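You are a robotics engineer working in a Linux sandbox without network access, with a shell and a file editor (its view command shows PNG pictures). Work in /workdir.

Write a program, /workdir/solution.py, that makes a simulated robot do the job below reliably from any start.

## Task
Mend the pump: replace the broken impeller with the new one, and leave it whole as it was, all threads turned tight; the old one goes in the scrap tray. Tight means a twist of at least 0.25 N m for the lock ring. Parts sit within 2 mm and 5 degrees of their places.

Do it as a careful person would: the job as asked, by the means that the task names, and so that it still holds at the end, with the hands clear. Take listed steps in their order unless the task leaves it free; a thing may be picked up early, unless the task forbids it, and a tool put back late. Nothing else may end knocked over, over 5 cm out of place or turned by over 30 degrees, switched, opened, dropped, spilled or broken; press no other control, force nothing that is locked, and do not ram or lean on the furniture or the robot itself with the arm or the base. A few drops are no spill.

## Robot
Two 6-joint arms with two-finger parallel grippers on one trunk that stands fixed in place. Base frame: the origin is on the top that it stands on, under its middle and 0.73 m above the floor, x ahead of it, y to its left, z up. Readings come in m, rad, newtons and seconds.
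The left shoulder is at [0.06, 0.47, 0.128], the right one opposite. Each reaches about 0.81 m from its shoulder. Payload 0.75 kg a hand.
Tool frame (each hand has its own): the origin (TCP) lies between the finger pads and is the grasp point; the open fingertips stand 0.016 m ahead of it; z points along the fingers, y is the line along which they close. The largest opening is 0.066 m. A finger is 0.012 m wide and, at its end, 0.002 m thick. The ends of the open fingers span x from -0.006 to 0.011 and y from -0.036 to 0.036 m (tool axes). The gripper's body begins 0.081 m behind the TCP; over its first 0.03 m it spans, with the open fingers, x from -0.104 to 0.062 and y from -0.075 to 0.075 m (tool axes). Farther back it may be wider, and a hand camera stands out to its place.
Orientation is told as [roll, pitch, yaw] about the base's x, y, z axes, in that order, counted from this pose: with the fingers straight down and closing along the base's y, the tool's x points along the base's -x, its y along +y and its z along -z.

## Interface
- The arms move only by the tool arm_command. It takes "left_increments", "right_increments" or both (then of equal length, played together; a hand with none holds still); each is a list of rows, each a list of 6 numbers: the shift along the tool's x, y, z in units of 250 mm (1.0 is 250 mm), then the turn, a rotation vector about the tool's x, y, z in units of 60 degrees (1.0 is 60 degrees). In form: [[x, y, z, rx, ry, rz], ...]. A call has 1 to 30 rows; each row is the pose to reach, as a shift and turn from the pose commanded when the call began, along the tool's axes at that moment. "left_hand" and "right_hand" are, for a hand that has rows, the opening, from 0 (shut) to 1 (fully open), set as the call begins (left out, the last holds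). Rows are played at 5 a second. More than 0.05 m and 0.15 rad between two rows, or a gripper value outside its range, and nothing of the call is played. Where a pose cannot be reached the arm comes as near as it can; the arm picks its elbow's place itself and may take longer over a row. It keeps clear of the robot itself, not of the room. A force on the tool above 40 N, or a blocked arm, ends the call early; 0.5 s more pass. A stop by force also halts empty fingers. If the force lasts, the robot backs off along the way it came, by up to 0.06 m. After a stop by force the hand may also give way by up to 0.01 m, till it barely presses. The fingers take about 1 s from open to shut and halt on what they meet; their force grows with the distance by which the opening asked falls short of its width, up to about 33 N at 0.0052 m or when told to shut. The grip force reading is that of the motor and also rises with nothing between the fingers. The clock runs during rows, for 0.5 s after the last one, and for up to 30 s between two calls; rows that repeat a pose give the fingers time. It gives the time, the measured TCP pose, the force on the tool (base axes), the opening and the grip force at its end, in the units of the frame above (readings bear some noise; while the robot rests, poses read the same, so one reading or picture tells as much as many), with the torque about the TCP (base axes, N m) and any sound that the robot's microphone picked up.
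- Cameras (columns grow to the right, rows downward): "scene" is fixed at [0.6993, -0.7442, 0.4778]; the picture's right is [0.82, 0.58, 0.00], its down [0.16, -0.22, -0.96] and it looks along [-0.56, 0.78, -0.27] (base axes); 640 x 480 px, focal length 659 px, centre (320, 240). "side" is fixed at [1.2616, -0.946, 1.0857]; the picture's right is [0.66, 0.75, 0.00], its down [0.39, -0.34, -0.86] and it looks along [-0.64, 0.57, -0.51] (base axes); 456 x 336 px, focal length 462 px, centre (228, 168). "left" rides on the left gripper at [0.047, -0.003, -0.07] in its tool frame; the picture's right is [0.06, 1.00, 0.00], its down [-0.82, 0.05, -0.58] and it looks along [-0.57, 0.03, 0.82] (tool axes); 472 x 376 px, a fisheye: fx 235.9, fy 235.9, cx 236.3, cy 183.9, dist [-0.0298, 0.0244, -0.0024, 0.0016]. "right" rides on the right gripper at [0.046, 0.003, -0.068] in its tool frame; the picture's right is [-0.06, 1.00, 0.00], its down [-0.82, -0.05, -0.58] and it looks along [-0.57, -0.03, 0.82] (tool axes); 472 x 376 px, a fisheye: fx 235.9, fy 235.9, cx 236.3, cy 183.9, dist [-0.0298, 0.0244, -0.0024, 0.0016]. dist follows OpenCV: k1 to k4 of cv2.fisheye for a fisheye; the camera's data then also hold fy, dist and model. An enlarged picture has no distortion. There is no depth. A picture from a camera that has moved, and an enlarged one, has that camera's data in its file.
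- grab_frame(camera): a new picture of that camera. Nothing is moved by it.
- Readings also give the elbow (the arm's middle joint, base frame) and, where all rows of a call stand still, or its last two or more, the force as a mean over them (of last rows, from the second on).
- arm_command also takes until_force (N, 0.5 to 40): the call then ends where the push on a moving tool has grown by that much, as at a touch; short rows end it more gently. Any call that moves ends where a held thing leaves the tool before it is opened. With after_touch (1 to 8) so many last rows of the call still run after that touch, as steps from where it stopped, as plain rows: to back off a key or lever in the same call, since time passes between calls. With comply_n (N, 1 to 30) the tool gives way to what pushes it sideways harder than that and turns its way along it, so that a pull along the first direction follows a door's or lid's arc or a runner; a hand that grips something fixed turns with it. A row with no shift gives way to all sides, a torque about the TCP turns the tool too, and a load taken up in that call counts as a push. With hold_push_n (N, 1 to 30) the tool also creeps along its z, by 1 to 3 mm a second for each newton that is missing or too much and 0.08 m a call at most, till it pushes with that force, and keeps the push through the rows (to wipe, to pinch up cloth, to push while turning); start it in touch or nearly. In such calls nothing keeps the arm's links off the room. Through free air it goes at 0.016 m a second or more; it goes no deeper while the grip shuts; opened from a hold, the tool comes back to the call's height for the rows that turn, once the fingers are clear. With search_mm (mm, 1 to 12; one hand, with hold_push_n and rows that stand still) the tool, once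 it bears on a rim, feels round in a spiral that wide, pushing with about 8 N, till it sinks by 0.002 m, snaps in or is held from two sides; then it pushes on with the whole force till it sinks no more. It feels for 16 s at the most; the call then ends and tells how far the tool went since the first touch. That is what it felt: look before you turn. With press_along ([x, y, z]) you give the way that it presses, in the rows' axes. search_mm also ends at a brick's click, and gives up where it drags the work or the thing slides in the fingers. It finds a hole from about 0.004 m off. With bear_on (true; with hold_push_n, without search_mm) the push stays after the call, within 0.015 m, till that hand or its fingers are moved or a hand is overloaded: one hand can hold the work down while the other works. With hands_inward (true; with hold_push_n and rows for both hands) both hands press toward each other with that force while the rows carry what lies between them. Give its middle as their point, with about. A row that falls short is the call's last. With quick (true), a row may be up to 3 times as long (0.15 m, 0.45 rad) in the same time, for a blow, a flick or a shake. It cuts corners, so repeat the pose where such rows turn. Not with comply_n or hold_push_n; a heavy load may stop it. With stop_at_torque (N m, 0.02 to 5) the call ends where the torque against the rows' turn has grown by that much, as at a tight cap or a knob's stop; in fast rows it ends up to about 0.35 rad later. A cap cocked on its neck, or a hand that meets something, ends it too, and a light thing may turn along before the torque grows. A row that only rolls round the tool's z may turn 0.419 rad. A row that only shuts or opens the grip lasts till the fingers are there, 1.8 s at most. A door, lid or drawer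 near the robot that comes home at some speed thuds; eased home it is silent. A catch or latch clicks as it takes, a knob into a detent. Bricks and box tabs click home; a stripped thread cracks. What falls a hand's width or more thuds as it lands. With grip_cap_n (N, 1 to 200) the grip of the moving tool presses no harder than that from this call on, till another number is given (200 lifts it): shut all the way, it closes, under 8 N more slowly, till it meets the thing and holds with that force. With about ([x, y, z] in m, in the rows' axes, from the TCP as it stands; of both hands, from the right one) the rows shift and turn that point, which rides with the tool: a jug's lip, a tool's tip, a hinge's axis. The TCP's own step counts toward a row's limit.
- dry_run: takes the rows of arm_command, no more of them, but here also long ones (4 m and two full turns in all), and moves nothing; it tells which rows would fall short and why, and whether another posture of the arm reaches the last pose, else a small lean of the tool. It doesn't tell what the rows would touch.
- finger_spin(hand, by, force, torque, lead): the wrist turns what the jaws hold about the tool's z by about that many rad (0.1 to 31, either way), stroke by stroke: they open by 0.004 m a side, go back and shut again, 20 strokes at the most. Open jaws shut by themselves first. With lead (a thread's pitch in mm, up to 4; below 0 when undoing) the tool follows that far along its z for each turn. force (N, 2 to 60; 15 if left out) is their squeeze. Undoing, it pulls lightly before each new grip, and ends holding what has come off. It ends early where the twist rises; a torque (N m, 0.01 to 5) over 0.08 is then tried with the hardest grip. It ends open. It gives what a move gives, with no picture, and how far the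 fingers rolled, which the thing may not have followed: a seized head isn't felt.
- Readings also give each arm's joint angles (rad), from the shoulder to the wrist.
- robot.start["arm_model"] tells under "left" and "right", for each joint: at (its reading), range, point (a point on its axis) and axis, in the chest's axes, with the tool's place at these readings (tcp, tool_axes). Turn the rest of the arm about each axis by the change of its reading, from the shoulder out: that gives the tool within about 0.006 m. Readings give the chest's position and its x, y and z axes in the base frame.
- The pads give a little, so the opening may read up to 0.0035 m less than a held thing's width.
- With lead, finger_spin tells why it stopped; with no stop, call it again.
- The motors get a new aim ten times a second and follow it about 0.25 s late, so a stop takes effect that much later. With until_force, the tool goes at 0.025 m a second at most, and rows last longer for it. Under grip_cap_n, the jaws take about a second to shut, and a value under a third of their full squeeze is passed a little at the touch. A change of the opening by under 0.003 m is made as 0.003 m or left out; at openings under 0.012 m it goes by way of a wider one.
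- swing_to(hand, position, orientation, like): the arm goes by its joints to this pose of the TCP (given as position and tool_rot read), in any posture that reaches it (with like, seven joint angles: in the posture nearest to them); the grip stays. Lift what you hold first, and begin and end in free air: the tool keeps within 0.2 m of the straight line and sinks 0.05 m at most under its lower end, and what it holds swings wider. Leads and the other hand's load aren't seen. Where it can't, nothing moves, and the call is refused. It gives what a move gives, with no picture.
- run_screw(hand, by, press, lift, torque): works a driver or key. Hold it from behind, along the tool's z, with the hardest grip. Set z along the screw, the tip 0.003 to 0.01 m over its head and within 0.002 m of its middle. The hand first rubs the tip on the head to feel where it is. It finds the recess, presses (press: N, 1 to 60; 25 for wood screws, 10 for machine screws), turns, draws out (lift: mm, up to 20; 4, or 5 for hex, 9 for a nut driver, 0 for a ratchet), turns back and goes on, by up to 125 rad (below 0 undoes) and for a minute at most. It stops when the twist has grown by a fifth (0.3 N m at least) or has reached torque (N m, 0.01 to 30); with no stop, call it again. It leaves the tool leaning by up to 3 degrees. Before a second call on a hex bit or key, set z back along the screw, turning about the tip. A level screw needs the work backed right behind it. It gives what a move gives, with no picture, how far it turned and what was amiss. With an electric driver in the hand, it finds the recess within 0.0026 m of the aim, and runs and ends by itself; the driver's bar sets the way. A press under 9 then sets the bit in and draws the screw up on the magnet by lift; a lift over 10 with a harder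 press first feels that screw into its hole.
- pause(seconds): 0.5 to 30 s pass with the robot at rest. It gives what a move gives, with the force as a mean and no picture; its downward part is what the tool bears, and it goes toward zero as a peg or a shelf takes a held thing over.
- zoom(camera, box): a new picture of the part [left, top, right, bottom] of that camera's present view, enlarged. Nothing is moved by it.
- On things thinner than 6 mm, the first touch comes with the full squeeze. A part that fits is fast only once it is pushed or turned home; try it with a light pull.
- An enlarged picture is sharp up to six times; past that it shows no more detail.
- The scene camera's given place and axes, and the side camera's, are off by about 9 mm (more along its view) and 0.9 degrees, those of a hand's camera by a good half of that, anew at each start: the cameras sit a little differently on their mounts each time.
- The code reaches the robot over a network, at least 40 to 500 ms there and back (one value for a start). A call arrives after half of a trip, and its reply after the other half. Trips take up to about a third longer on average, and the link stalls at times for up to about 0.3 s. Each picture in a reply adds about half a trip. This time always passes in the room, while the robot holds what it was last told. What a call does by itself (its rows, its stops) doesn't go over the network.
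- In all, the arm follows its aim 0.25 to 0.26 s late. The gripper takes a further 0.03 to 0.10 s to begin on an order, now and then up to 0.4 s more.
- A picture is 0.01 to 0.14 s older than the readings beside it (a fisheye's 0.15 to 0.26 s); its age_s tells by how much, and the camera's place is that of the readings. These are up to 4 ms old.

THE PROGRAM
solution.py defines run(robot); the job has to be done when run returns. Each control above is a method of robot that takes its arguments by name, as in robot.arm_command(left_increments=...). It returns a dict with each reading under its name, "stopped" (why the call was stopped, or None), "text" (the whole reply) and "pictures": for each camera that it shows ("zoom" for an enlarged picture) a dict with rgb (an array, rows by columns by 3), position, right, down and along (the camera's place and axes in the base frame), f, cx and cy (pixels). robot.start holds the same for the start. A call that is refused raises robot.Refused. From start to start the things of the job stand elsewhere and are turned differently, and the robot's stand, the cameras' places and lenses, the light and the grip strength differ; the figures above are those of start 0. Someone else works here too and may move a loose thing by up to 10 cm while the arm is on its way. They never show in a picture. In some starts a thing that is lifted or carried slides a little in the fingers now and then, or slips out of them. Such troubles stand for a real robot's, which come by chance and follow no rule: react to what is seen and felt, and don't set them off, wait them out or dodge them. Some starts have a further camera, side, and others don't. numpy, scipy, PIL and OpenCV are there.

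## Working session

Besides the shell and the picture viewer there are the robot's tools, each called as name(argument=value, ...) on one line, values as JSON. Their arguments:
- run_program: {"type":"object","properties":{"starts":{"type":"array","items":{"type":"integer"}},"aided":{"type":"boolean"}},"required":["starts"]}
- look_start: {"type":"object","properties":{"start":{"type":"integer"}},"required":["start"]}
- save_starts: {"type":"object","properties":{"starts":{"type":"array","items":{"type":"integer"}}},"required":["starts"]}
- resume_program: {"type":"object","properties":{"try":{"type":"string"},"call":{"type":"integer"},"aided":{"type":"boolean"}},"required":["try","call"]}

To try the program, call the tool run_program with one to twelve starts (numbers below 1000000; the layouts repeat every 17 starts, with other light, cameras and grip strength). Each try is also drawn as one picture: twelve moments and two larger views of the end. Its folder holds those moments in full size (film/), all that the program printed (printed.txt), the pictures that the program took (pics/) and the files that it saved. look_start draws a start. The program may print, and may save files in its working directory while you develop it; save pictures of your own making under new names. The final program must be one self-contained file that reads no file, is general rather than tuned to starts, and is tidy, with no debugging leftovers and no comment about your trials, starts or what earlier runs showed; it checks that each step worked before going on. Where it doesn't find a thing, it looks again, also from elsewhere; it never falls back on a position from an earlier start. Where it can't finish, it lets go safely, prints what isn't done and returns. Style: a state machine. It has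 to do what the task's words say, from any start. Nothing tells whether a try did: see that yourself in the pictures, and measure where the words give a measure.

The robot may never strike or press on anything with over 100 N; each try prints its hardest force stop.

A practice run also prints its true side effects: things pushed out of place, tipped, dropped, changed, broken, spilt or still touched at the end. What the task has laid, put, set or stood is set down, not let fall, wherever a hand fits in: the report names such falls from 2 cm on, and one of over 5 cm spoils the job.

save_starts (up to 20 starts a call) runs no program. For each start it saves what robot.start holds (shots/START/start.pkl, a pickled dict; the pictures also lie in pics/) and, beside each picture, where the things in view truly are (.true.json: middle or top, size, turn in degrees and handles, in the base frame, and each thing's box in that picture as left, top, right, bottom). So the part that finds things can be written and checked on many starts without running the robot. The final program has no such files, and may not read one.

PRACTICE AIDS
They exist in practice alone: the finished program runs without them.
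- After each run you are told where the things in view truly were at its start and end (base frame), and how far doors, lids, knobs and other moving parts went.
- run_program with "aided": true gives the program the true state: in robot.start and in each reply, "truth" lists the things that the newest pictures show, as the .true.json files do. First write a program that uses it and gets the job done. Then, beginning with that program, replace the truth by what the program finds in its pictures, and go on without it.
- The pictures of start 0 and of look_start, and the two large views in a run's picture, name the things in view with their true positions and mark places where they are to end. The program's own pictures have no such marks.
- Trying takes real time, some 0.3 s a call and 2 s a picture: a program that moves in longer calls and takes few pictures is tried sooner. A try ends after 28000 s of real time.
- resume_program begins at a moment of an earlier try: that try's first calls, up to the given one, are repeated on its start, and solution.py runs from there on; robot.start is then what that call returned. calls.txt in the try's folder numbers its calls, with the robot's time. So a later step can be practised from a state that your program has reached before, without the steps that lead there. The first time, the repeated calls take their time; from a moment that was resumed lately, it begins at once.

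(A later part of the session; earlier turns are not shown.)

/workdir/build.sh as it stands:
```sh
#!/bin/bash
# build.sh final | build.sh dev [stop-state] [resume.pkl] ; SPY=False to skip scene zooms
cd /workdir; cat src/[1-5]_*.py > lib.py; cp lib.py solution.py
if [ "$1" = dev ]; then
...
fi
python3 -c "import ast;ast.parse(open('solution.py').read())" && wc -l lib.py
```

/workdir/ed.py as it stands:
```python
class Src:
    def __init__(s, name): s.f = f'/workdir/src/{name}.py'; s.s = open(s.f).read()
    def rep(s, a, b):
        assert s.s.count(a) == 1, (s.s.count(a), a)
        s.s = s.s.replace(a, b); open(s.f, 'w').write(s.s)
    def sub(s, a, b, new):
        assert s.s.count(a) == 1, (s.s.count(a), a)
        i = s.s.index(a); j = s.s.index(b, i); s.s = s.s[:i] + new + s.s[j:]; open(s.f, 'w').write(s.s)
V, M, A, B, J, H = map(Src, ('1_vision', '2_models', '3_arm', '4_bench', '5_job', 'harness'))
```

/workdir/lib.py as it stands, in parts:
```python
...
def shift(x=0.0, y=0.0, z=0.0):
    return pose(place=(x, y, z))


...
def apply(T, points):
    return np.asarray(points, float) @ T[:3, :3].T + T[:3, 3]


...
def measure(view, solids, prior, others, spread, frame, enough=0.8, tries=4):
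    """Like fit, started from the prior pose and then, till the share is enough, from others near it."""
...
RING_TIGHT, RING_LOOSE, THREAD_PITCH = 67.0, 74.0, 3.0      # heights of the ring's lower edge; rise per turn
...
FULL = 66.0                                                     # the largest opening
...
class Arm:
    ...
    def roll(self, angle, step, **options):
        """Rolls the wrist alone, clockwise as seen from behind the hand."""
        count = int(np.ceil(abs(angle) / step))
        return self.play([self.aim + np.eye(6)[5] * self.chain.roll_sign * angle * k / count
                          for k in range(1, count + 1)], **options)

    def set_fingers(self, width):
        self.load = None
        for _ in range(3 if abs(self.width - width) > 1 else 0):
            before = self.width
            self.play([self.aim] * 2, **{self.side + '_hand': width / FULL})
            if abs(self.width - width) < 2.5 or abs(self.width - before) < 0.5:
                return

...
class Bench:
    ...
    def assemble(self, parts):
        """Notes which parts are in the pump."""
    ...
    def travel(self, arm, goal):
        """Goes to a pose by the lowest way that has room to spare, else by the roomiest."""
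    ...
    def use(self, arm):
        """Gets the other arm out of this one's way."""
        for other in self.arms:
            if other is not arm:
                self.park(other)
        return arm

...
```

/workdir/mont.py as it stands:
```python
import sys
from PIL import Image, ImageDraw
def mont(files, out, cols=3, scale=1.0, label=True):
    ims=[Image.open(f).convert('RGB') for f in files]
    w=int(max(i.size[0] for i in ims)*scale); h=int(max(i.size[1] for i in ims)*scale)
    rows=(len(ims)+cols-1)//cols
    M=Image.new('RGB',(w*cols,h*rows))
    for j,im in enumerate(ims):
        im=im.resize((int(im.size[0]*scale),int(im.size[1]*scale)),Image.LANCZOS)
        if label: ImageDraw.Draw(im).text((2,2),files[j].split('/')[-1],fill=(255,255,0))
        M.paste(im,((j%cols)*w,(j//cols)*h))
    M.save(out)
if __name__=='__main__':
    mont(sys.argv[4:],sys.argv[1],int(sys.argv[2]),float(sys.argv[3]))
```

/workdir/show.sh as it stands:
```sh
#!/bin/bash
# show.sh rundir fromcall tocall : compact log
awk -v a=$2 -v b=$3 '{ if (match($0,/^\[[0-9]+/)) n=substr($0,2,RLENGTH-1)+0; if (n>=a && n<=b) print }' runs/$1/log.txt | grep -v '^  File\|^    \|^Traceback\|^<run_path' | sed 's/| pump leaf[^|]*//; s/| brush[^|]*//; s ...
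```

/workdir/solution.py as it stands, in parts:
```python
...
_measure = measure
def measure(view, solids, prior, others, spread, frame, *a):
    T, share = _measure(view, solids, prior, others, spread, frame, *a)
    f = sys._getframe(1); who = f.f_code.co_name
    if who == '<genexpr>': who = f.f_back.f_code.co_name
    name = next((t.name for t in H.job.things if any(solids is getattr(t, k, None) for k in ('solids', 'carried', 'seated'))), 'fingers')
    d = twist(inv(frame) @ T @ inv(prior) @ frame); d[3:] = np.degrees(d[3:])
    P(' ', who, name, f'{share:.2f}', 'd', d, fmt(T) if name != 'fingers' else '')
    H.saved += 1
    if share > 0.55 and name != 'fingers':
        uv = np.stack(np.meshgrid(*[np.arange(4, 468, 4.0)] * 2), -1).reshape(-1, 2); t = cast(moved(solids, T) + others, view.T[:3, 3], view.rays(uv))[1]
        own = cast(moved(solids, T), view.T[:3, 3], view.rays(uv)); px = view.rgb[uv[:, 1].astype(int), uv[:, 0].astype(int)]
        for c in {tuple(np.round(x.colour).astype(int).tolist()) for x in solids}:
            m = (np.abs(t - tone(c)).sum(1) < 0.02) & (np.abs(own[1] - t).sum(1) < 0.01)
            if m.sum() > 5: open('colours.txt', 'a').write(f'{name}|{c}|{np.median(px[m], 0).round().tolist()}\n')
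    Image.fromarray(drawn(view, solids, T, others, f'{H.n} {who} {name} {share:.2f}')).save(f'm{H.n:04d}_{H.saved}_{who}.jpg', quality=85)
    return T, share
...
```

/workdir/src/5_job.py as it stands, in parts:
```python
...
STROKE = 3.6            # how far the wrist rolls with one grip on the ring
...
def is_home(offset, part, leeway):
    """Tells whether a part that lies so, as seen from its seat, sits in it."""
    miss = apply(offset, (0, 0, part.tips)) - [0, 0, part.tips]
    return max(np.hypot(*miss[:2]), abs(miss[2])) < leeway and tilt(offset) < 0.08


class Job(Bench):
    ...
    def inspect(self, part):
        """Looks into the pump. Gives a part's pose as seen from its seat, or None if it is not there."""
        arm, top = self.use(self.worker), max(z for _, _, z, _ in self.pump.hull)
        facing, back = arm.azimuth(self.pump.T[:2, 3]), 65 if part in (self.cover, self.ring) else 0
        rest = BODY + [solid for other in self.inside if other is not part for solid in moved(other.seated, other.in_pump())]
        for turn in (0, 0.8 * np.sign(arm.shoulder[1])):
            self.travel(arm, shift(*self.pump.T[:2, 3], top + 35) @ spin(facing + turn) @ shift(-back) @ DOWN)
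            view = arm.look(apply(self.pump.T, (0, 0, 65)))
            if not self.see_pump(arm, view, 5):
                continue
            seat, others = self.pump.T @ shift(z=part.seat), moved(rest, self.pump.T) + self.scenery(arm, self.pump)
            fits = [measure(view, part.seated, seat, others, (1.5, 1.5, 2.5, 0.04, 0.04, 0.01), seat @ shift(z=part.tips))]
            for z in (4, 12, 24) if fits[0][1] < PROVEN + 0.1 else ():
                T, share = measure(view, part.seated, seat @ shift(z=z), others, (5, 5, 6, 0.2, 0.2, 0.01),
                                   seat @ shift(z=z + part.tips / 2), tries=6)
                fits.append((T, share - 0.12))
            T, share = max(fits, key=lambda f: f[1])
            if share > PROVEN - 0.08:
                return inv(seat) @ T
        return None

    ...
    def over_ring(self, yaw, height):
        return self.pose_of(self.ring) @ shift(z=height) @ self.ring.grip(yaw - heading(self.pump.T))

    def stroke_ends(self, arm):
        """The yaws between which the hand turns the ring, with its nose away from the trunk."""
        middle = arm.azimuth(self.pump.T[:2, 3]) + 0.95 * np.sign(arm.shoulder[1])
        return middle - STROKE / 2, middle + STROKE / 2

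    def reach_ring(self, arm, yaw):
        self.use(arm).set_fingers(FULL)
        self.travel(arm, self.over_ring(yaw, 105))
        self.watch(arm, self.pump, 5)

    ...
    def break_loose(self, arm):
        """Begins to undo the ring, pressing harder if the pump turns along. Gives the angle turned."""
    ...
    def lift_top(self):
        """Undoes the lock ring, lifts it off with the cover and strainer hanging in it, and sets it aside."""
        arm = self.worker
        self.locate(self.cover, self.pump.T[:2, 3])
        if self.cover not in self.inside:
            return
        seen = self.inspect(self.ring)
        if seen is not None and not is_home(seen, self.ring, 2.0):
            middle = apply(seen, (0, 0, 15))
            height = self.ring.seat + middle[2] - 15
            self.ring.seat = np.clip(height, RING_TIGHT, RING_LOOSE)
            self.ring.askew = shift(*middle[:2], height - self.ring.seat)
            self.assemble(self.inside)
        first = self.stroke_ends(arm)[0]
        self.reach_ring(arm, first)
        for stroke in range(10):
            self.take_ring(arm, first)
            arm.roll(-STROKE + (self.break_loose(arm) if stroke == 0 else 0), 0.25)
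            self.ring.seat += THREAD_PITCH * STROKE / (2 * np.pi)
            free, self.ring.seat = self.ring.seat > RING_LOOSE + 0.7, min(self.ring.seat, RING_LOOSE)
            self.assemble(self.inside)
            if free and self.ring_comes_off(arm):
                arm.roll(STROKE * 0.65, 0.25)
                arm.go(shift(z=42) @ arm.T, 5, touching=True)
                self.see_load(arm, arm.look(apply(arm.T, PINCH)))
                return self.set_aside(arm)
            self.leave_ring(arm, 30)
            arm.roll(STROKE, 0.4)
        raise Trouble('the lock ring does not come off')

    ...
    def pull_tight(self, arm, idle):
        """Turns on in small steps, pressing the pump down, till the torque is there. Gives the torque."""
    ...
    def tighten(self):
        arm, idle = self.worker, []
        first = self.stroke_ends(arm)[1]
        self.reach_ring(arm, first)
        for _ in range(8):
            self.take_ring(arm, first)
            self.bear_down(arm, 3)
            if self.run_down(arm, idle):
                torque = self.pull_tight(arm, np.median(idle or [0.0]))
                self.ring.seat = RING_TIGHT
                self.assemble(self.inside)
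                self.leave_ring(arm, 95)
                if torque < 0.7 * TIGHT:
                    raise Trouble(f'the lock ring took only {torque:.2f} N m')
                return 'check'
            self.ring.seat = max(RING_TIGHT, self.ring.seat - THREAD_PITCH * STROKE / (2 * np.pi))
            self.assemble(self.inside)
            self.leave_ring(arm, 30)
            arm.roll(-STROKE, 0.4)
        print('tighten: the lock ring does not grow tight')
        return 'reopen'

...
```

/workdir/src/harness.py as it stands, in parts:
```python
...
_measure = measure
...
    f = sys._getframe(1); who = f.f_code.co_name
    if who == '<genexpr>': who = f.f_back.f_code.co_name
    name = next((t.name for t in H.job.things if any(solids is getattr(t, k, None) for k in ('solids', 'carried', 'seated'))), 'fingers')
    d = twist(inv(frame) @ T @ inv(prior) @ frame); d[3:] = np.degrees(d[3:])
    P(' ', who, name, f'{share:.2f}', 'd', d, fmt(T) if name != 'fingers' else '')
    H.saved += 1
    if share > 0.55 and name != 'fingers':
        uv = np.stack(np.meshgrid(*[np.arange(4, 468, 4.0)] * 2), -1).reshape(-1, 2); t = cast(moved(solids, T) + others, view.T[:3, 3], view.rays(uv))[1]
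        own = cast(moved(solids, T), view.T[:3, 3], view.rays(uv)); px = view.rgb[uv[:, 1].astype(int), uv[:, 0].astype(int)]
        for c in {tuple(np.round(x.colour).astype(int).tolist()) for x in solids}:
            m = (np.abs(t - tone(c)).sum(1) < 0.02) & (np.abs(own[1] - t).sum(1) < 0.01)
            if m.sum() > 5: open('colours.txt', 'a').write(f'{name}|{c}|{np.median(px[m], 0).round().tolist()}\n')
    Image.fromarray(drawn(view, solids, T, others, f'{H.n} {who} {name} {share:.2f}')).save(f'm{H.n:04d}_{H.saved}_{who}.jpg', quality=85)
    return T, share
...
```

```bash
cd /workdir && python3 - <<'E'
from ed import *
H.rep("""def measure(view, solids, prior, others, spread, frame, *a):
    T, share = _measure(view, solids, prior, others, spread, frame, *a)""","""def measure(view, solids, prior, others, spread, frame, *a, **k):
    T, share = _measure(view, solids, prior, others, spread, frame, *a, **k)""")
E
./show.sh 035_start49 100 147 330 | sed 's/| slip ring[^|]*//; s/| inlet[^|]*//;s/| new imp[^|]*//;s/| sealing[^|]*//;s/| broken[^|]*//' | grep -v '^$' | cut -c1-170; ls runs/035_start49/s01[1-4]*
```

```text
[101 182s] see_pump pump 0.62 d [-0.7 0.9 0.4 -0.1 -0.2 -0. ] [127.6 51.4 0.4] t0.3 y0
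[103 187s] settled [-0.9 0.3 0.9]
[106 193s] closed lock ring w 57.8 hold [-3.7 0. 0.8]
[110 200s] ring_comes_off pump 0.68 d [-0.1 0.8 0.6 -0.2 0.2 0. ] [128.5 51.7 0.6] t0.2 y0
[110 200s] ring_comes_off pump 0.41 d [-0.4 0.4 -5.5 1.7 -0.5 -0.2] [128.9 53.4 7. ] t1.8 y-0
[110 200s] comes off True
[111 200s] TRUTH off body [135. 50.] 90.0 | wear plat [ 0 0 80] t0 | pump cove [ 0 0 105] t0 | lock ring [ 0 0 103] t1 
[113 207s] INJECT slip lock ring [128.3 49.4 103.7] t0.8 y72
[114 208s] >>> open_top: the lock ring slipped out of the fingers (injected)
[114 208s] Traceback (most recent call last):
[115 208s] TRUTH trouble body [135. 50.] 90.0 | pump cove [ 1 0 105] t0 | lock ring [ 0 0 89] t0 
[116 212s] ===== open_top cpu 28
[118 215s] see_pump pump 0.60 d [-0.4 -0.6 -0. -0.1 -0.1 -0.2] [128.4 51.2 -0. ] t0.1 y0
[118 215s] inspect cover 0.78 d [ 0.2 -0.3 -0.3 -0.3 -0.5 -0. ] [129. 50.8 83.6] t0.7 y0
[118 215s] inspected cover (array([ 0.2, -0.3, -0.3]), (0.6))
[120 218s] see_pump pump 0.60 d [-0.1 -0.3 -0.1 -0.1 -0.1 0.1] [128.3 50.9 -0.1] t0.1 y0
[120 218s] inspect lock ring 0.74 d [-0.2 -0. 0.4 -0.6 0.3 0. ] [128. 50.9 74.3] t0.7 y0
[120 218s] inspected lock ring (array([-0.2, -0. , 0.4]), (0.7))
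[122 224s] see_pump pump 0.70 d [-0.5 0.5 0.3 -0.1 0. 0.1] [127.7 51.4 0.3] t0.1 y0
[124 228s] see_pump pump 0.60 d [-0. -0.1 0.3 -0.1 0. 0.1] [127.6 51.3 0.3] t0.1 y0
[128 236s] settled [ 0.1 -0.1 -0.4]
[131 241s] closed lock ring w 58.1 hold [-3.5 -0. -0.7]
[134 246s] see_pump pump 0.58 d [-1.1 -0.2 0.9 -0. -0.3 1.4] [126.9 51.2 0.9] t0.3 y2
[135 250s] STOP stopped in row 7 (left hand): the held thing left the tool; the commanded pose is now the measured one
[135 250s] >>> open_top: the lock ring slipped out of the fingers
[135 250s] Traceback (most recent call last):
[136 250s] TRUTH trouble body [151. 37.] 112.0 | pump cove [ -1 -1 105] t1 | lock ring [ 0 0 90] t0 
[138 256s] ===== open_top cpu 36
[140 259s] see_pump pump 0.13 d [ 2.6 13.7 -0.5 -0.1 0.2 -1.7] [128.9 64.8 -0.5] t0.2 y-0
[142 264s] see_pump pump 0.41 d [ 16.9 -11.9 0.7 0.5 -0.2 3.9] [143.6 40. 0.7] t0.5 y5
[142 264s] inspected lock ring False
[145 272s] see_pump pump 0.13 d [ 0.9 -4.8 0.2 0.1 -0.2 -0.8] [127.7 46.5 0.2] t0.2 y1
[146 272s] see_pump pump 0.14 d [ 1. -16.9 -0.1 -0.1 0. -1.7] [127.5 34.2 -0.1] t0.1 y-0
[146 272s] >>> open_top: the pump is not where it was
[146 272s] Traceback (most recent call last):
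runs/035_start49/s0111_off.jpg
runs/035_start49/s0115_trouble.jpg
runs/035_start49/s0136_trouble.jpg
```

```bash
cd /workdir && python3 mont.py /tmp/a.jpg 3 0.8 runs/035_start49/s0111_off.jpg runs/035_start49/s0115_trouble.jpg runs/035_start49/s0136_trouble.jpg runs/035_start49/m0134_*.jpg runs/035_start42/s0134_trouble.jpg runs/035_start35/s0132_trouble.jpg; for r in 27 30 42 37 35; do echo "## $r"; ./show.sh 035_start$r 105 165 330 | sed 's/| slip ring[^|]*//; s/| inlet[^|]*//;s/| new imp[^|]*//;s/| sealing[^|]*//;s/| broken[^|]*//;s/| wear[^|]*//' | grep -E "INJECT|TRUTH (trouble|stroke|off)|closed lock|STOP|comes off|stroke end" | head -8 | cut -c1-150; done
```

```text
## 27
[115 217s] closed lock ring w 58.8 hold [-2.2 0. -0.7]
[117 222s] stroke end tq -0.08 [199. 15.1 99.9] t179.6 y84
[118 222s] TRUTH stroke body [185. 0.] 90.0 | pump cove [ 0 0 105] t0 | lock ring [ 0 0 89] t0 
[130 240s] closed lock ring w 58.5 hold [-3.8 -0. 0.1]
[134 246s] comes off True
[135 246s] TRUTH off body [185. 0.] 90.0 | pump cove [ 0 0 105] t0 | lock ring [ 0 -1 104] t0 
[137 253s] INJECT slip lock ring [198.7 11.2 110.5] t1.0 y74
[139 254s] TRUTH trouble body [185. 0.] 90.0 | pump cove [ 0 0 105] t0 | lock ring [ 0 1 82] t0 
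## 30
[109 226s] closed lock ring w 58.0 hold [-2.3 0. 2.1]
[113 234s] comes off True
[114 234s] TRUTH off body [135. 50.] 90.0 | pump cove [ 0 0 105] t0 | lock ring [ -1 0 103] t0 
[116 243s] INJECT slip lock ring [129.8 55. 119.7] t0.7 y72
[118 244s] TRUTH trouble body [135. 50.] 90.0 | pump cove [ 0 0 105] t0 | lock ring [ 0 0 82] t0 
[131 275s] closed lock ring w 58.3 hold [-2.1 0. -1. ]
[136 287s] stroke end tq -0.19 [132. 51.6 95.9] t179.3 y76
[137 287s] TRUTH stroke body [135. 50.] 90.0 | pump cove [ 0 -1 105] t0 | lock ring [ 1 -1 82] t0 
## 42
[107 215s] closed lock ring w 58.8 hold [-3.3 -0. -0.2]
[111 223s] comes off True
[112 223s] TRUTH off body [185. 50.] 90.0 | pump cove [ 0 0 105] t0 | lock ring [ 0 -1 106] t1 
[114 231s] INJECT slip lock ring [175.9 48.6 108. ] t1.1 y72
[116 232s] TRUTH trouble body [185. 50.] 90.0 | pump cove [ 0 0 105] t0 | lock ring [ 0 0 89] t0 
[129 260s] closed lock ring w 58.1 hold [-3.1 -0. 0.6]
[133 270s] STOP stopped in row 9 (left hand): the held thing left the tool; the commanded pose is now the measured one
[134 270s] TRUTH trouble body [198. 36.] 107.0 | pump cove [ 3 2 108] t9 | lock ring [ 0 0 89] t0 
## 37
[106 206s] closed lock ring w 58.1 hold [-2.4 0. -0.3]
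[110 214s] comes off True
[111 214s] TRUTH off body [135. 0.] 90.0 | pump cove [ 0 0 105] t0 | lock ring [ 1 -1 103] t0 
[113 222s] INJECT slip lock ring [124.2 -6.9 114.3] t0.8 y71
[115 224s] TRUTH trouble body [135. 0.] 90.0 | pump cove [ 0 -1 105] t0 | lock ring [ 0 0 89] t0 
[129 254s] closed lock ring w 58.1 hold [-2.8 0. 1. ]
[133 263s] STOP stopped in row 9 (left hand): the held thing left the tool; the commanded pose is now the measured one
[134 263s] TRUTH trouble body [157. -10.] 110.0 | pump cove [ 0 3 107] t4 | lock ring [ 0 0 89] t0 
## 35
[105 176s] closed lock ring w 58.5 hold [-1.8 0. 0.2]
[109 183s] comes off True
[110 183s] TRUTH off body [185. 0.] 90.0 | pump cove [ 0 0 105] t0 | lock ring [ 0 -2 105] t0 
[112 190s] INJECT slip lock ring [180.1 3.4 108.5] t0.3 y72
[114 191s] TRUTH trouble body [185. 0.] 90.0 | pump cove [ 0 -1 105] t0 | lock ring [ 0 0 89] t0 
[127 215s] closed lock ring w 58.0 hold [-2.6 -0. -0.2]
[131 222s] STOP stopped in row 8 (left hand): the held thing left the tool; the commanded pose is now the measured one
[132 222s] TRUTH trouble body [206. -16.] 103.0 | pump cove [ 0 3 107] t5 | lock ring [ 0 0 89] t0 
```

View /tmp/a.jpg

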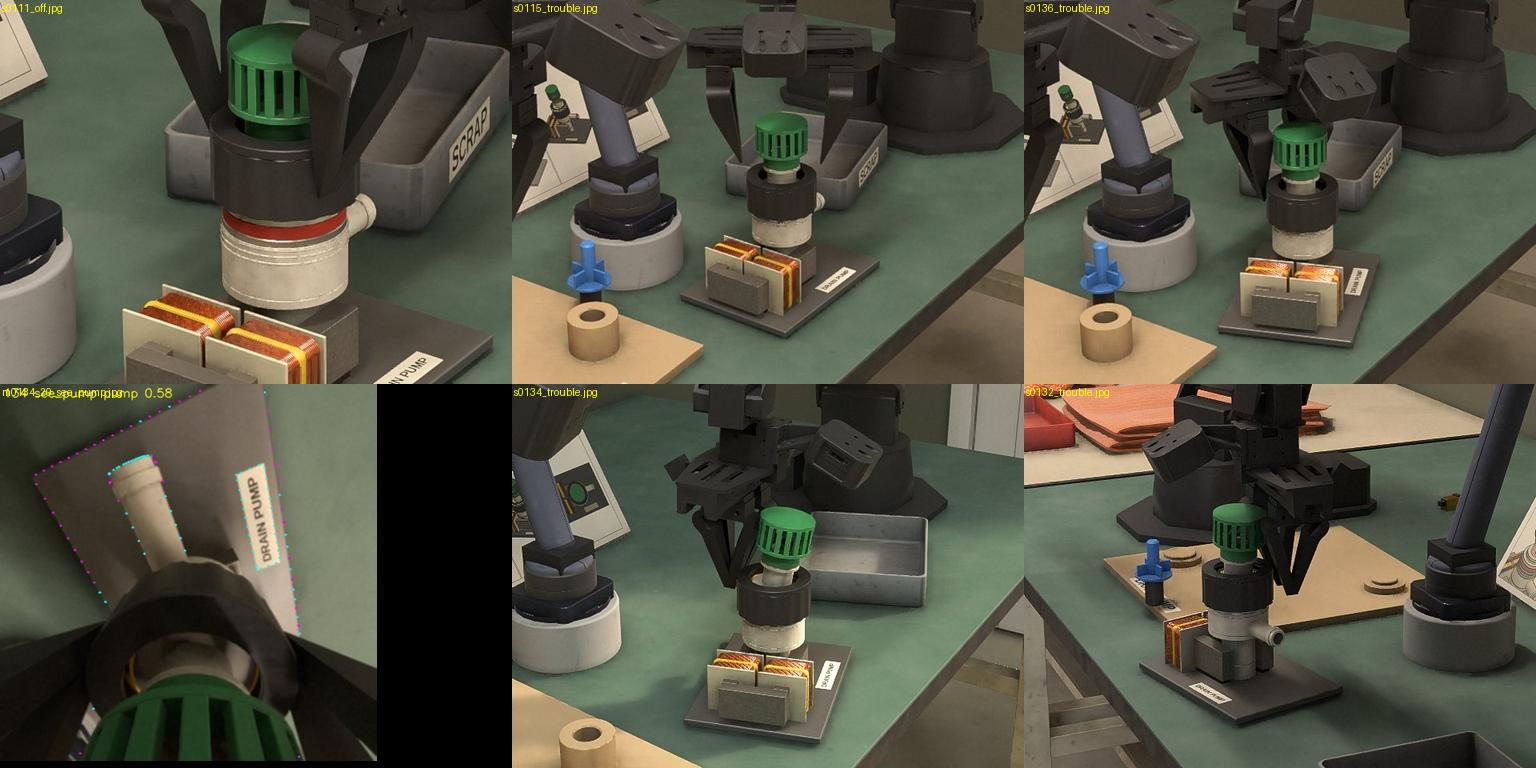

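```bash
cd /workdir && python3 - <<'E'
from ed import *
J.sub("""        seen = self.inspect(self.ring)
        if seen is not None and not is_home""","""        for stroke in range(10):""","""        first = self.stroke_ends(arm)[0]
        self.reach_ring(arm, first)
""")
J.rep("""        self.use(arm).set_fingers(FULL)
        self.travel(arm, self.over_ring(yaw, 105))
""","""        \"\"\"Measures how high the ring sits and brings the hand over it.\"\"\"
        self.use(arm).set_fingers(FULL)
        seen = self.inspect(self.ring)
        if seen is not None and not is_home(seen, self.ring, 2.0):
            middle = apply(seen, (0, 0, 15))
            height = self.ring.seat + middle[2] - 15
            self.ring.seat = np.clip(height, RING_TIGHT, RING_LOOSE)
            self.ring.askew = shift(*middle[:2], height - self.ring.seat)
            self.assemble(self.inside)
        self.travel(arm, self.over_ring(yaw, 105))
""")
J.rep("""            arm.roll(-STROKE + (self.break_loose(arm) if stroke == 0 else 0), 0.25)
""","""            tight = stroke == 0 and self.ring.seat < RING_TIGHT + 2
            arm.roll(-STROKE + (self.break_loose(arm) if tight else 0), 0.25)
""")
J.rep("self.pull_tight(arm, np.median(idle or [0.0]))","self.pull_tight(arm, np.clip(np.median(idle or [0.0]), 0.0, 0.12))")
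J.rep("""            for z in (4, 12, 24) if fits""","""            for z in (-7, 4, 12, 24)[part is not self.ring:] if fits""")
E
sed -n '/def lift_top/,/def run_down/p' src/5_job.py
SLIPS="open_top=(5,40),remove_plate=(15,45),scrap_old=(20,50),fit_new=(10,40),fit_plate=(10,35),fit_top=(15,45)" ./build.sh dev
```

```text
    def lift_top(self):
        """Undoes the lock ring, lifts it off with the cover and strainer hanging in it, and sets it aside."""
        arm = self.worker
        self.locate(self.cover, self.pump.T[:2, 3])
        if self.cover not in self.inside:
            return
        first = self.stroke_ends(arm)[0]
        self.reach_ring(arm, first)
        for stroke in range(10):
            self.take_ring(arm, first)
            tight = stroke == 0 and self.ring.seat < RING_TIGHT + 2
            arm.roll(-STROKE + (self.break_loose(arm) if tight else 0), 0.25)
            self.ring.seat += THREAD_PITCH * STROKE / (2 * np.pi)
            free, self.ring.seat = self.ring.seat > RING_LOOSE + 0.7, min(self.ring.seat, RING_LOOSE)
            self.assemble(self.inside)
            if free and self.ring_comes_off(arm):
                arm.roll(STROKE * 0.65, 0.25)
                arm.go(shift(z=42) @ arm.T, 5, touching=True)
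                self.see_load(arm, arm.look(apply(arm.T, PINCH)))
                return self.set_aside(arm)
            self.leave_ring(arm, 30)
            arm.roll(STROKE, 0.4)
        raise Trouble('the lock ring does not come off')

    def run_down(self, arm, idle):
1536 lib.py
```

run_program(starts=[27,30,42,37,49,35], aided=true)

```text
start 27: the program ran to its end; ended at 374 s after 198 calls; force stops 0; side effects: none; picture: runs/036_start27/film.png
truly, at the start (base frame, m): new impeller middle [0.162, -0.207, 0.041], turned 111.0 degrees; pump cover middle [0.185, 0.0, 0.105], turned 90.0 degrees; slip ring middle [0.185, 0.0, 0.09], turned 90.0 degrees; lock ring middle [0.185, 0.0, 0.082], turned 90.0 degrees; inlet strainer middle [0.185, 0.0, 0.133], turned 90.0 degrees; scrap tray top [0.148, 0.263, 0.004], turned 79.0 degrees; pump body middle [0.185, 0.0, 0.038], turned 90.0 degrees; scrap tray middle [0.148, 0.263, 0.018], turned 79.0 degrees; pump parts board middle [0.107, -0.233, 0.019], turned 91.0 degrees
truly, at the end (base frame, m): new impeller middle [0.163, -0.21, 0.041], turned 111.0 degrees; pump cover middle [0.22, 0.007, 0.105], turned -178.0 degrees; slip ring middle [0.219, 0.007, 0.091], turned 175.0 degrees; lock ring middle [0.219, 0.007, 0.089], turned -32.0 degrees; inlet strainer middle [0.22, 0.007, 0.133], turned -178.0 degrees; scrap tray top [0.148, 0.263, 0.004], turned 79.0 degrees; pump body middle [0.219, 0.007, 0.038], turned 156.0 degrees; scrap tray middle [0.148, 0.263, 0.018], turned 79.0 degrees; pump parts board middle [0.108, -0.235, 0.019], turned 90.0 degrees; pump leaflet middle [-0.203, -0.009, 0.133], turned 77.0 degrees
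[137 248s] open_top: the lock ring slipped out of the fingers (injected)
[152 277s] open_top: the lock ring slipped out of the fingers
[163 299s] open_top: the pump is not where it was
[184 341s] open_top: the lock ring slipped out of the fingers
[197 368s] open_top: the pump is not where it was
[198 374s] Not done: the pump is not open and still has the old impeller.
[198 374s] end cpu 59

start 30: the program ran to its end; ended at 448 s after 208 calls; force stops 0; side effects: none; picture: runs/036_start30/film.png
truly, at the start (base frame, m): new impeller middle [0.123, -0.18, 0.041], turned -160.0 degrees; pump cover middle [0.135, 0.05, 0.105], turned 90.0 degrees; lock ring middle [0.135, 0.05, 0.082], turned 90.0 degrees; inlet strainer middle [0.135, 0.05, 0.133], turned 90.0 degrees; scrap tray top [0.047, 0.278, 0.004], turned 89.0 degrees; scrap tray middle [0.047, 0.278, 0.018], turned 89.0 degrees
truly, at the end (base frame, m): new impeller middle [0.123, -0.18, 0.041], turned -160.0 degrees; pump cover middle [0.144, 0.031, 0.105], turned 151.0 degrees; slip ring middle [0.145, 0.031, 0.091], turned 149.0 degrees; lock ring middle [0.143, 0.032, 0.089], turned -30.0 degrees; inlet strainer middle [0.144, 0.031, 0.133], turned 151.0 degrees; scrap tray top [0.047, 0.278, 0.004], turned 89.0 degrees; pump body middle [0.143, 0.032, 0.038], turned 148.0 degrees; pump parts board middle [0.043, -0.2, 0.019], turned 89.0 degrees; scrap tray middle [0.047, 0.278, 0.018], turned 89.0 degrees; pump leaflet middle [-0.26, 0.136, 0.133], turned 88.0 degrees
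[114 239s] open_top: the lock ring slipped out of the fingers (injected)
[129 272s] open_top: the lock ring slipped out of the fingers
[140 297s] open_top: the pump is not where it was
[172 364s] open_top: the pump is not where it was
[207 440s] open_top: the pump is not where it was
[208 448s] Not done: the pump is not open and still has the old impeller.
[208 448s] end cpu 58

start 42: the program ran to its end; ended at 394 s after 187 calls; force stops 0; side effects: dp body was pushed out of place; picture: runs/036_start42/film.png
truly, at the start (base frame, m): new impeller middle [0.274, -0.194, 0.018], turned 89.0 degrees; pump cover middle [0.185, 0.05, 0.105], turned 90.0 degrees; slip ring middle [0.185, 0.05, 0.09], turned 90.0 degrees; lock ring middle [0.185, 0.05, 0.082], turned 90.0 degrees; inlet strainer middle [0.185, 0.05, 0.133], turned 90.0 degrees; scrap tray top [0.158, 0.288, 0.004], turned 112.0 degrees; pump body middle [0.185, 0.05, 0.038], turned 90.0 degrees; scrap tray middle [0.158, 0.288, 0.018], turned 112.0 degrees; pump parts board middle [0.071, -0.214, 0.019], turned 84.0 degrees
truly, at the end (base frame, m): new impeller middle [0.274, -0.194, 0.018], turned 89.0 degrees; pump cover middle [0.239, 0.001, 0.108], turned 134.0 degrees; slip ring middle [0.237, 0.0, 0.094], turned 121.0 degrees; lock ring middle [0.236, 0.0, 0.089], turned -69.0 degrees; inlet strainer middle [0.243, 0.002, 0.136], turned 135.0 degrees; scrap tray top [0.158, 0.288, 0.004], turned 112.0 degrees; pump body middle [0.236, 0.0, 0.038], turned 132.0 degrees; pump parts board middle [0.071, -0.214, 0.019], turned 84.0 degrees; scrap tray middle [0.158, 0.288, 0.018], turned 112.0 degrees; pump leaflet middle [-0.214, 0.032, 0.133], turned 89.0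 degrees
[116 232s] open_top: the lock ring slipped out of the fingers (injected)
[135 269s] open_top: the lock ring slipped out of the fingers
[153 313s] open_top: the lock ring slipped out of the fingers
[164 337s] open_top: the pump is not where it was
[184 387s] open_top: the lock ring slipped out of the fingers
[187 394s] Not done: the pump is not open and still has the old impeller.
[187 394s] end cpu 36

start 37: the program ran to its end; ended at 1319 s after 635 calls; force stops 1, the hardest at 40 N; side effects: none; picture: runs/036_start37/film.png
truly, at the start (base frame, m): new impeller middle [0.111, -0.175, 0.041], turned -3.0 degrees; pump cover middle [0.135, 0.0, 0.105], turned 90.0 degrees; slip ring middle [0.135, 0.0, 0.09], turned 90.0 degrees; lock ring middle [0.135, 0.0, 0.082], turned 90.0 degrees; inlet strainer middle [0.135, 0.0, 0.133], turned 90.0 degrees; scrap tray top [0.032, 0.176, 0.004], turned 86.0 degrees; pump body middle [0.135, 0.0, 0.038], turned 90.0 degrees; pump parts board middle [0.082, -0.232, 0.019], turned 92.0 degrees; scrap tray middle [0.032, 0.176, 0.018], turned 86.0 degrees
truly, at the end (base frame, m): new impeller middle [0.163, 0.001, 0.056], turned -4.0 degrees; wear plate middle [0.163, 0.0, 0.08], turned 145.0 degrees; sealing ring middle [0.164, 0.0, 0.081], turned 137.0 degrees; pump cover middle [0.164, 0.0, 0.105], turned 136.0 degrees; slip ring middle [0.163, 0.0, 0.09], turned 128.0 degrees; lock ring middle [0.163, 0.001, 0.082], turned 141.0 degrees; inlet strainer middle [0.164, 0.0, 0.133], turned 136.0 degrees; broken impeller middle [0.033, 0.181, 0.036], turned 146.0 degrees; scrap tray top [0.032, 0.176, 0.004], turned 86.0 degrees; pump parts board middle [0.083, -0.236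, 0.019], turned 91.0 degrees; scrap tray middle [0.032, 0.176, 0.018], turned 86.0 degrees
[116 225s] open_top: the lock ring slipped out of the fingers (injected)
[136 266s] open_top: the lock ring slipped out of the fingers
[147 291s] open_top: the pump is not where it was
[201 409s] remove_plate: the wear plate slipped out of the fingers (injected)
[233 472s] remove_plate: the left arm was stopped: stopped in row 1 (left hand): the force on the tool passed its limit at 40 N (the readings are from after the stop); the commanded pose is now the measured one
[254 512s] scrap_old: the old impeller slipped out of the fingers (injected)
[324 651s] fit_new: the new impeller slipped out of the fingers (injected)
[392 799s] fit_plate: the wear plate slipped out of the fingers (injected)
[470 969s] fit_top: the cover slipped out of the fingers (injected)
[635 1319s] The pump is mended.
[635 1319s] end cpu 100

start 49: the program ran to its end; ended at 1079 s after 550 calls; force stops 0; side effects: none; picture: runs/036_start49/film.png
truly, at the start (base frame, m): new impeller middle [0.042, -0.093, 0.041], turned 92.0 degrees; pump cover middle [0.135, 0.05, 0.105], turned 90.0 degrees; lock ring middle [0.135, 0.05, 0.082], turned 90.0 degrees; inlet strainer middle [0.135, 0.05, 0.133], turned 90.0 degrees; scrap tray top [0.024, 0.259, 0.004], turned 105.0 degrees; scrap tray middle [0.024, 0.259, 0.018], turned 105.0 degrees
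truly, at the end (base frame, m): new impeller middle [0.042, -0.093, 0.041], turned 92.0 degrees; wear plate middle [0.193, 0.276, 0.01], turned 129.0 degrees; sealing ring middle [0.193, 0.276, 0.011], turned 130.0 degrees; pump cover middle [0.171, 0.179, 0.021], turned 123.0 degrees; lock ring middle [0.171, 0.177, 0.015], turned 5.0 degrees; inlet strainer middle [0.171, 0.179, 0.049], turned 123.0 degrees; broken impeller middle [0.162, 0.042, 0.081], turned -166.0 degrees; scrap tray top [0.024, 0.259, 0.004], turned 105.0 degrees; pump body middle [0.158, 0.041, 0.038], turned 130.0 degrees; scrap tray middle [0.024, 0.259, 0.018], turned 105.0 degrees; pump parts board middle [0.014, -0.213, 0.019], turned 92.0 degrees; pump leaflet middle [-0.249, 0.034, 0.133], turned 90.0 degrees
[111 199s] open_top: the lock ring slipped out of the fingers (injected)
[129 232s] open_top: the lock ring slipped out of the fingers
[140 255s] open_top: the pump is not where it was
[193 361s] remove_plate: the wear plate slipped out of the fingers (injected)
[247 449s] scrap_old: the old impeller slipped out of the fingers (injected)
[335 627s] scrap_old: the old impeller is nowhere to be seen
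[406 776s] scrap_old: the old impeller is nowhere to be seen
[477 925s] scrap_old: the old impeller is nowhere to be seen
[548 1075s] scrap_old: the old impeller is nowhere to be seen
[550 1078s] Not done: the pump is open and the old impeller is not in the scrap tray.
[550 1078s] end cpu 145

start 35: the program ran to its end; ended at 1021 s after 593 calls; force stops 0; side effects: none; picture: runs/036_start35/film.png
truly, at the start (base frame, m): new impeller middle [0.213, -0.203, 0.041], turned -171.0 degrees; pump cover middle [0.185, 0.0, 0.105], turned 90.0 degrees; lock ring middle [0.185, 0.0, 0.082], turned 90.0 degrees; inlet strainer middle [0.185, 0.0, 0.133], turned 90.0 degrees; scrap tray top [0.175, 0.294, 0.004], turned 90.0 degrees; scrap tray middle [0.175, 0.294, 0.018], turned 90.0 degrees; pump body middle [0.185, 0.0, 0.038], turned 90.0 degrees
truly, at the end (base frame, m): new impeller middle [0.185, 0.002, 0.056], turned -175.0 degrees; wear plate middle [0.185, 0.002, 0.08], turned 89.0 degrees; sealing ring middle [0.184, 0.002, 0.081], turned 89.0 degrees; pump cover middle [0.185, 0.001, 0.105], turned 89.0 degrees; slip ring middle [0.185, 0.001, 0.09], turned -17.0 degrees; lock ring middle [0.185, 0.001, 0.082], turned -158.0 degrees; inlet strainer middle [0.185, 0.001, 0.133], turned 89.0 degrees; broken impeller middle [0.175, 0.296, 0.036], turned 89.0 degrees; scrap tray top [0.175, 0.294, 0.004], turned 90.0 degrees; scrap tray middle [0.175, 0.294, 0.018], turned 90.0 degrees; pump parts board middle [0.078, -0.234, 0.019], turned 92.0 degrees
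[112 184s] open_top: the lock ring slipped out of the fingers (injected)
[196 322s] remove_plate: the wear plate slipped out of the fingers (injected)
[240 385s] scrap_old: the old impeller slipped out of the fingers (injected)
[306 495s] fit_new: the new impeller slipped out of the fingers (injected)
[370 616s] fit_plate: the wear plate slipped out of the fingers (injected)
[443 763s] fit_top: the cover slipped out of the fingers (injected)
[593 1021s] The pump is mended.
[593 1021s] end cpu 91
```

```bash
cd /workdir && ls && wc -l src/*.py && cat build.sh && ls runs | tail -30
```

```text
a1.py
a2.py
a3.py
a4.py
a5.py
a6.py
arm.py
build.sh
dev.py
e1.py
e10.py
e11.py
e12.py
e13.py
e14.py
e15.py
e16.py
e17.py
e18.py
e19.py
e2.py
e20.py
e3.py
e4.py
e5.py
e6.py
e7.py
e8.py
e9.py
ed.py
ex.py
geo.py
kin.py
lib.py
lib0.py
mk.sh
mont.py
pics
runs
shots
show.sh
solution.py
src
start0
t1.py
t2.py
t3.py
t4.py
vis.py
  358 src/1_vision.py
   94 src/2_models.py
  268 src/3_arm.py
  468 src/4_bench.py
  348 src/5_job.py
  138 src/harness.py
 1674 total
#!/bin/bash
# build.sh final | build.sh dev [stop-state] [resume.pkl] ; SPY=False to skip scene zooms
cd /workdir; cat src/[1-5]_*.py > lib.py; cp lib.py solution.py
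if [ "$1" = dev ]; then
  echo "STOP='$2'; RESUME='$3'; SPY=${SPY:-True}; SLIPS=dict(${SLIPS}); MOVES=dict(${MOVES})" >> solution.py; cat src/harness.py >> solution.py
fi
python3 -c "import ast;ast.parse(open('solution.py').read())" && wc -l lib.py
033_start123
033_start128
033_start130
033_start132
033_start25
033_start33
034_start19
034_start21
034_start22
034_start23
034_start24
034_start25
034_start26
034_start27
034_start28
034_start30
034_start31
034_start33
035_start27
035_start30
035_start35
035_start37
035_start42
035_start49
036_start27
036_start30
036_start35
036_start37
036_start42
036_start49
```

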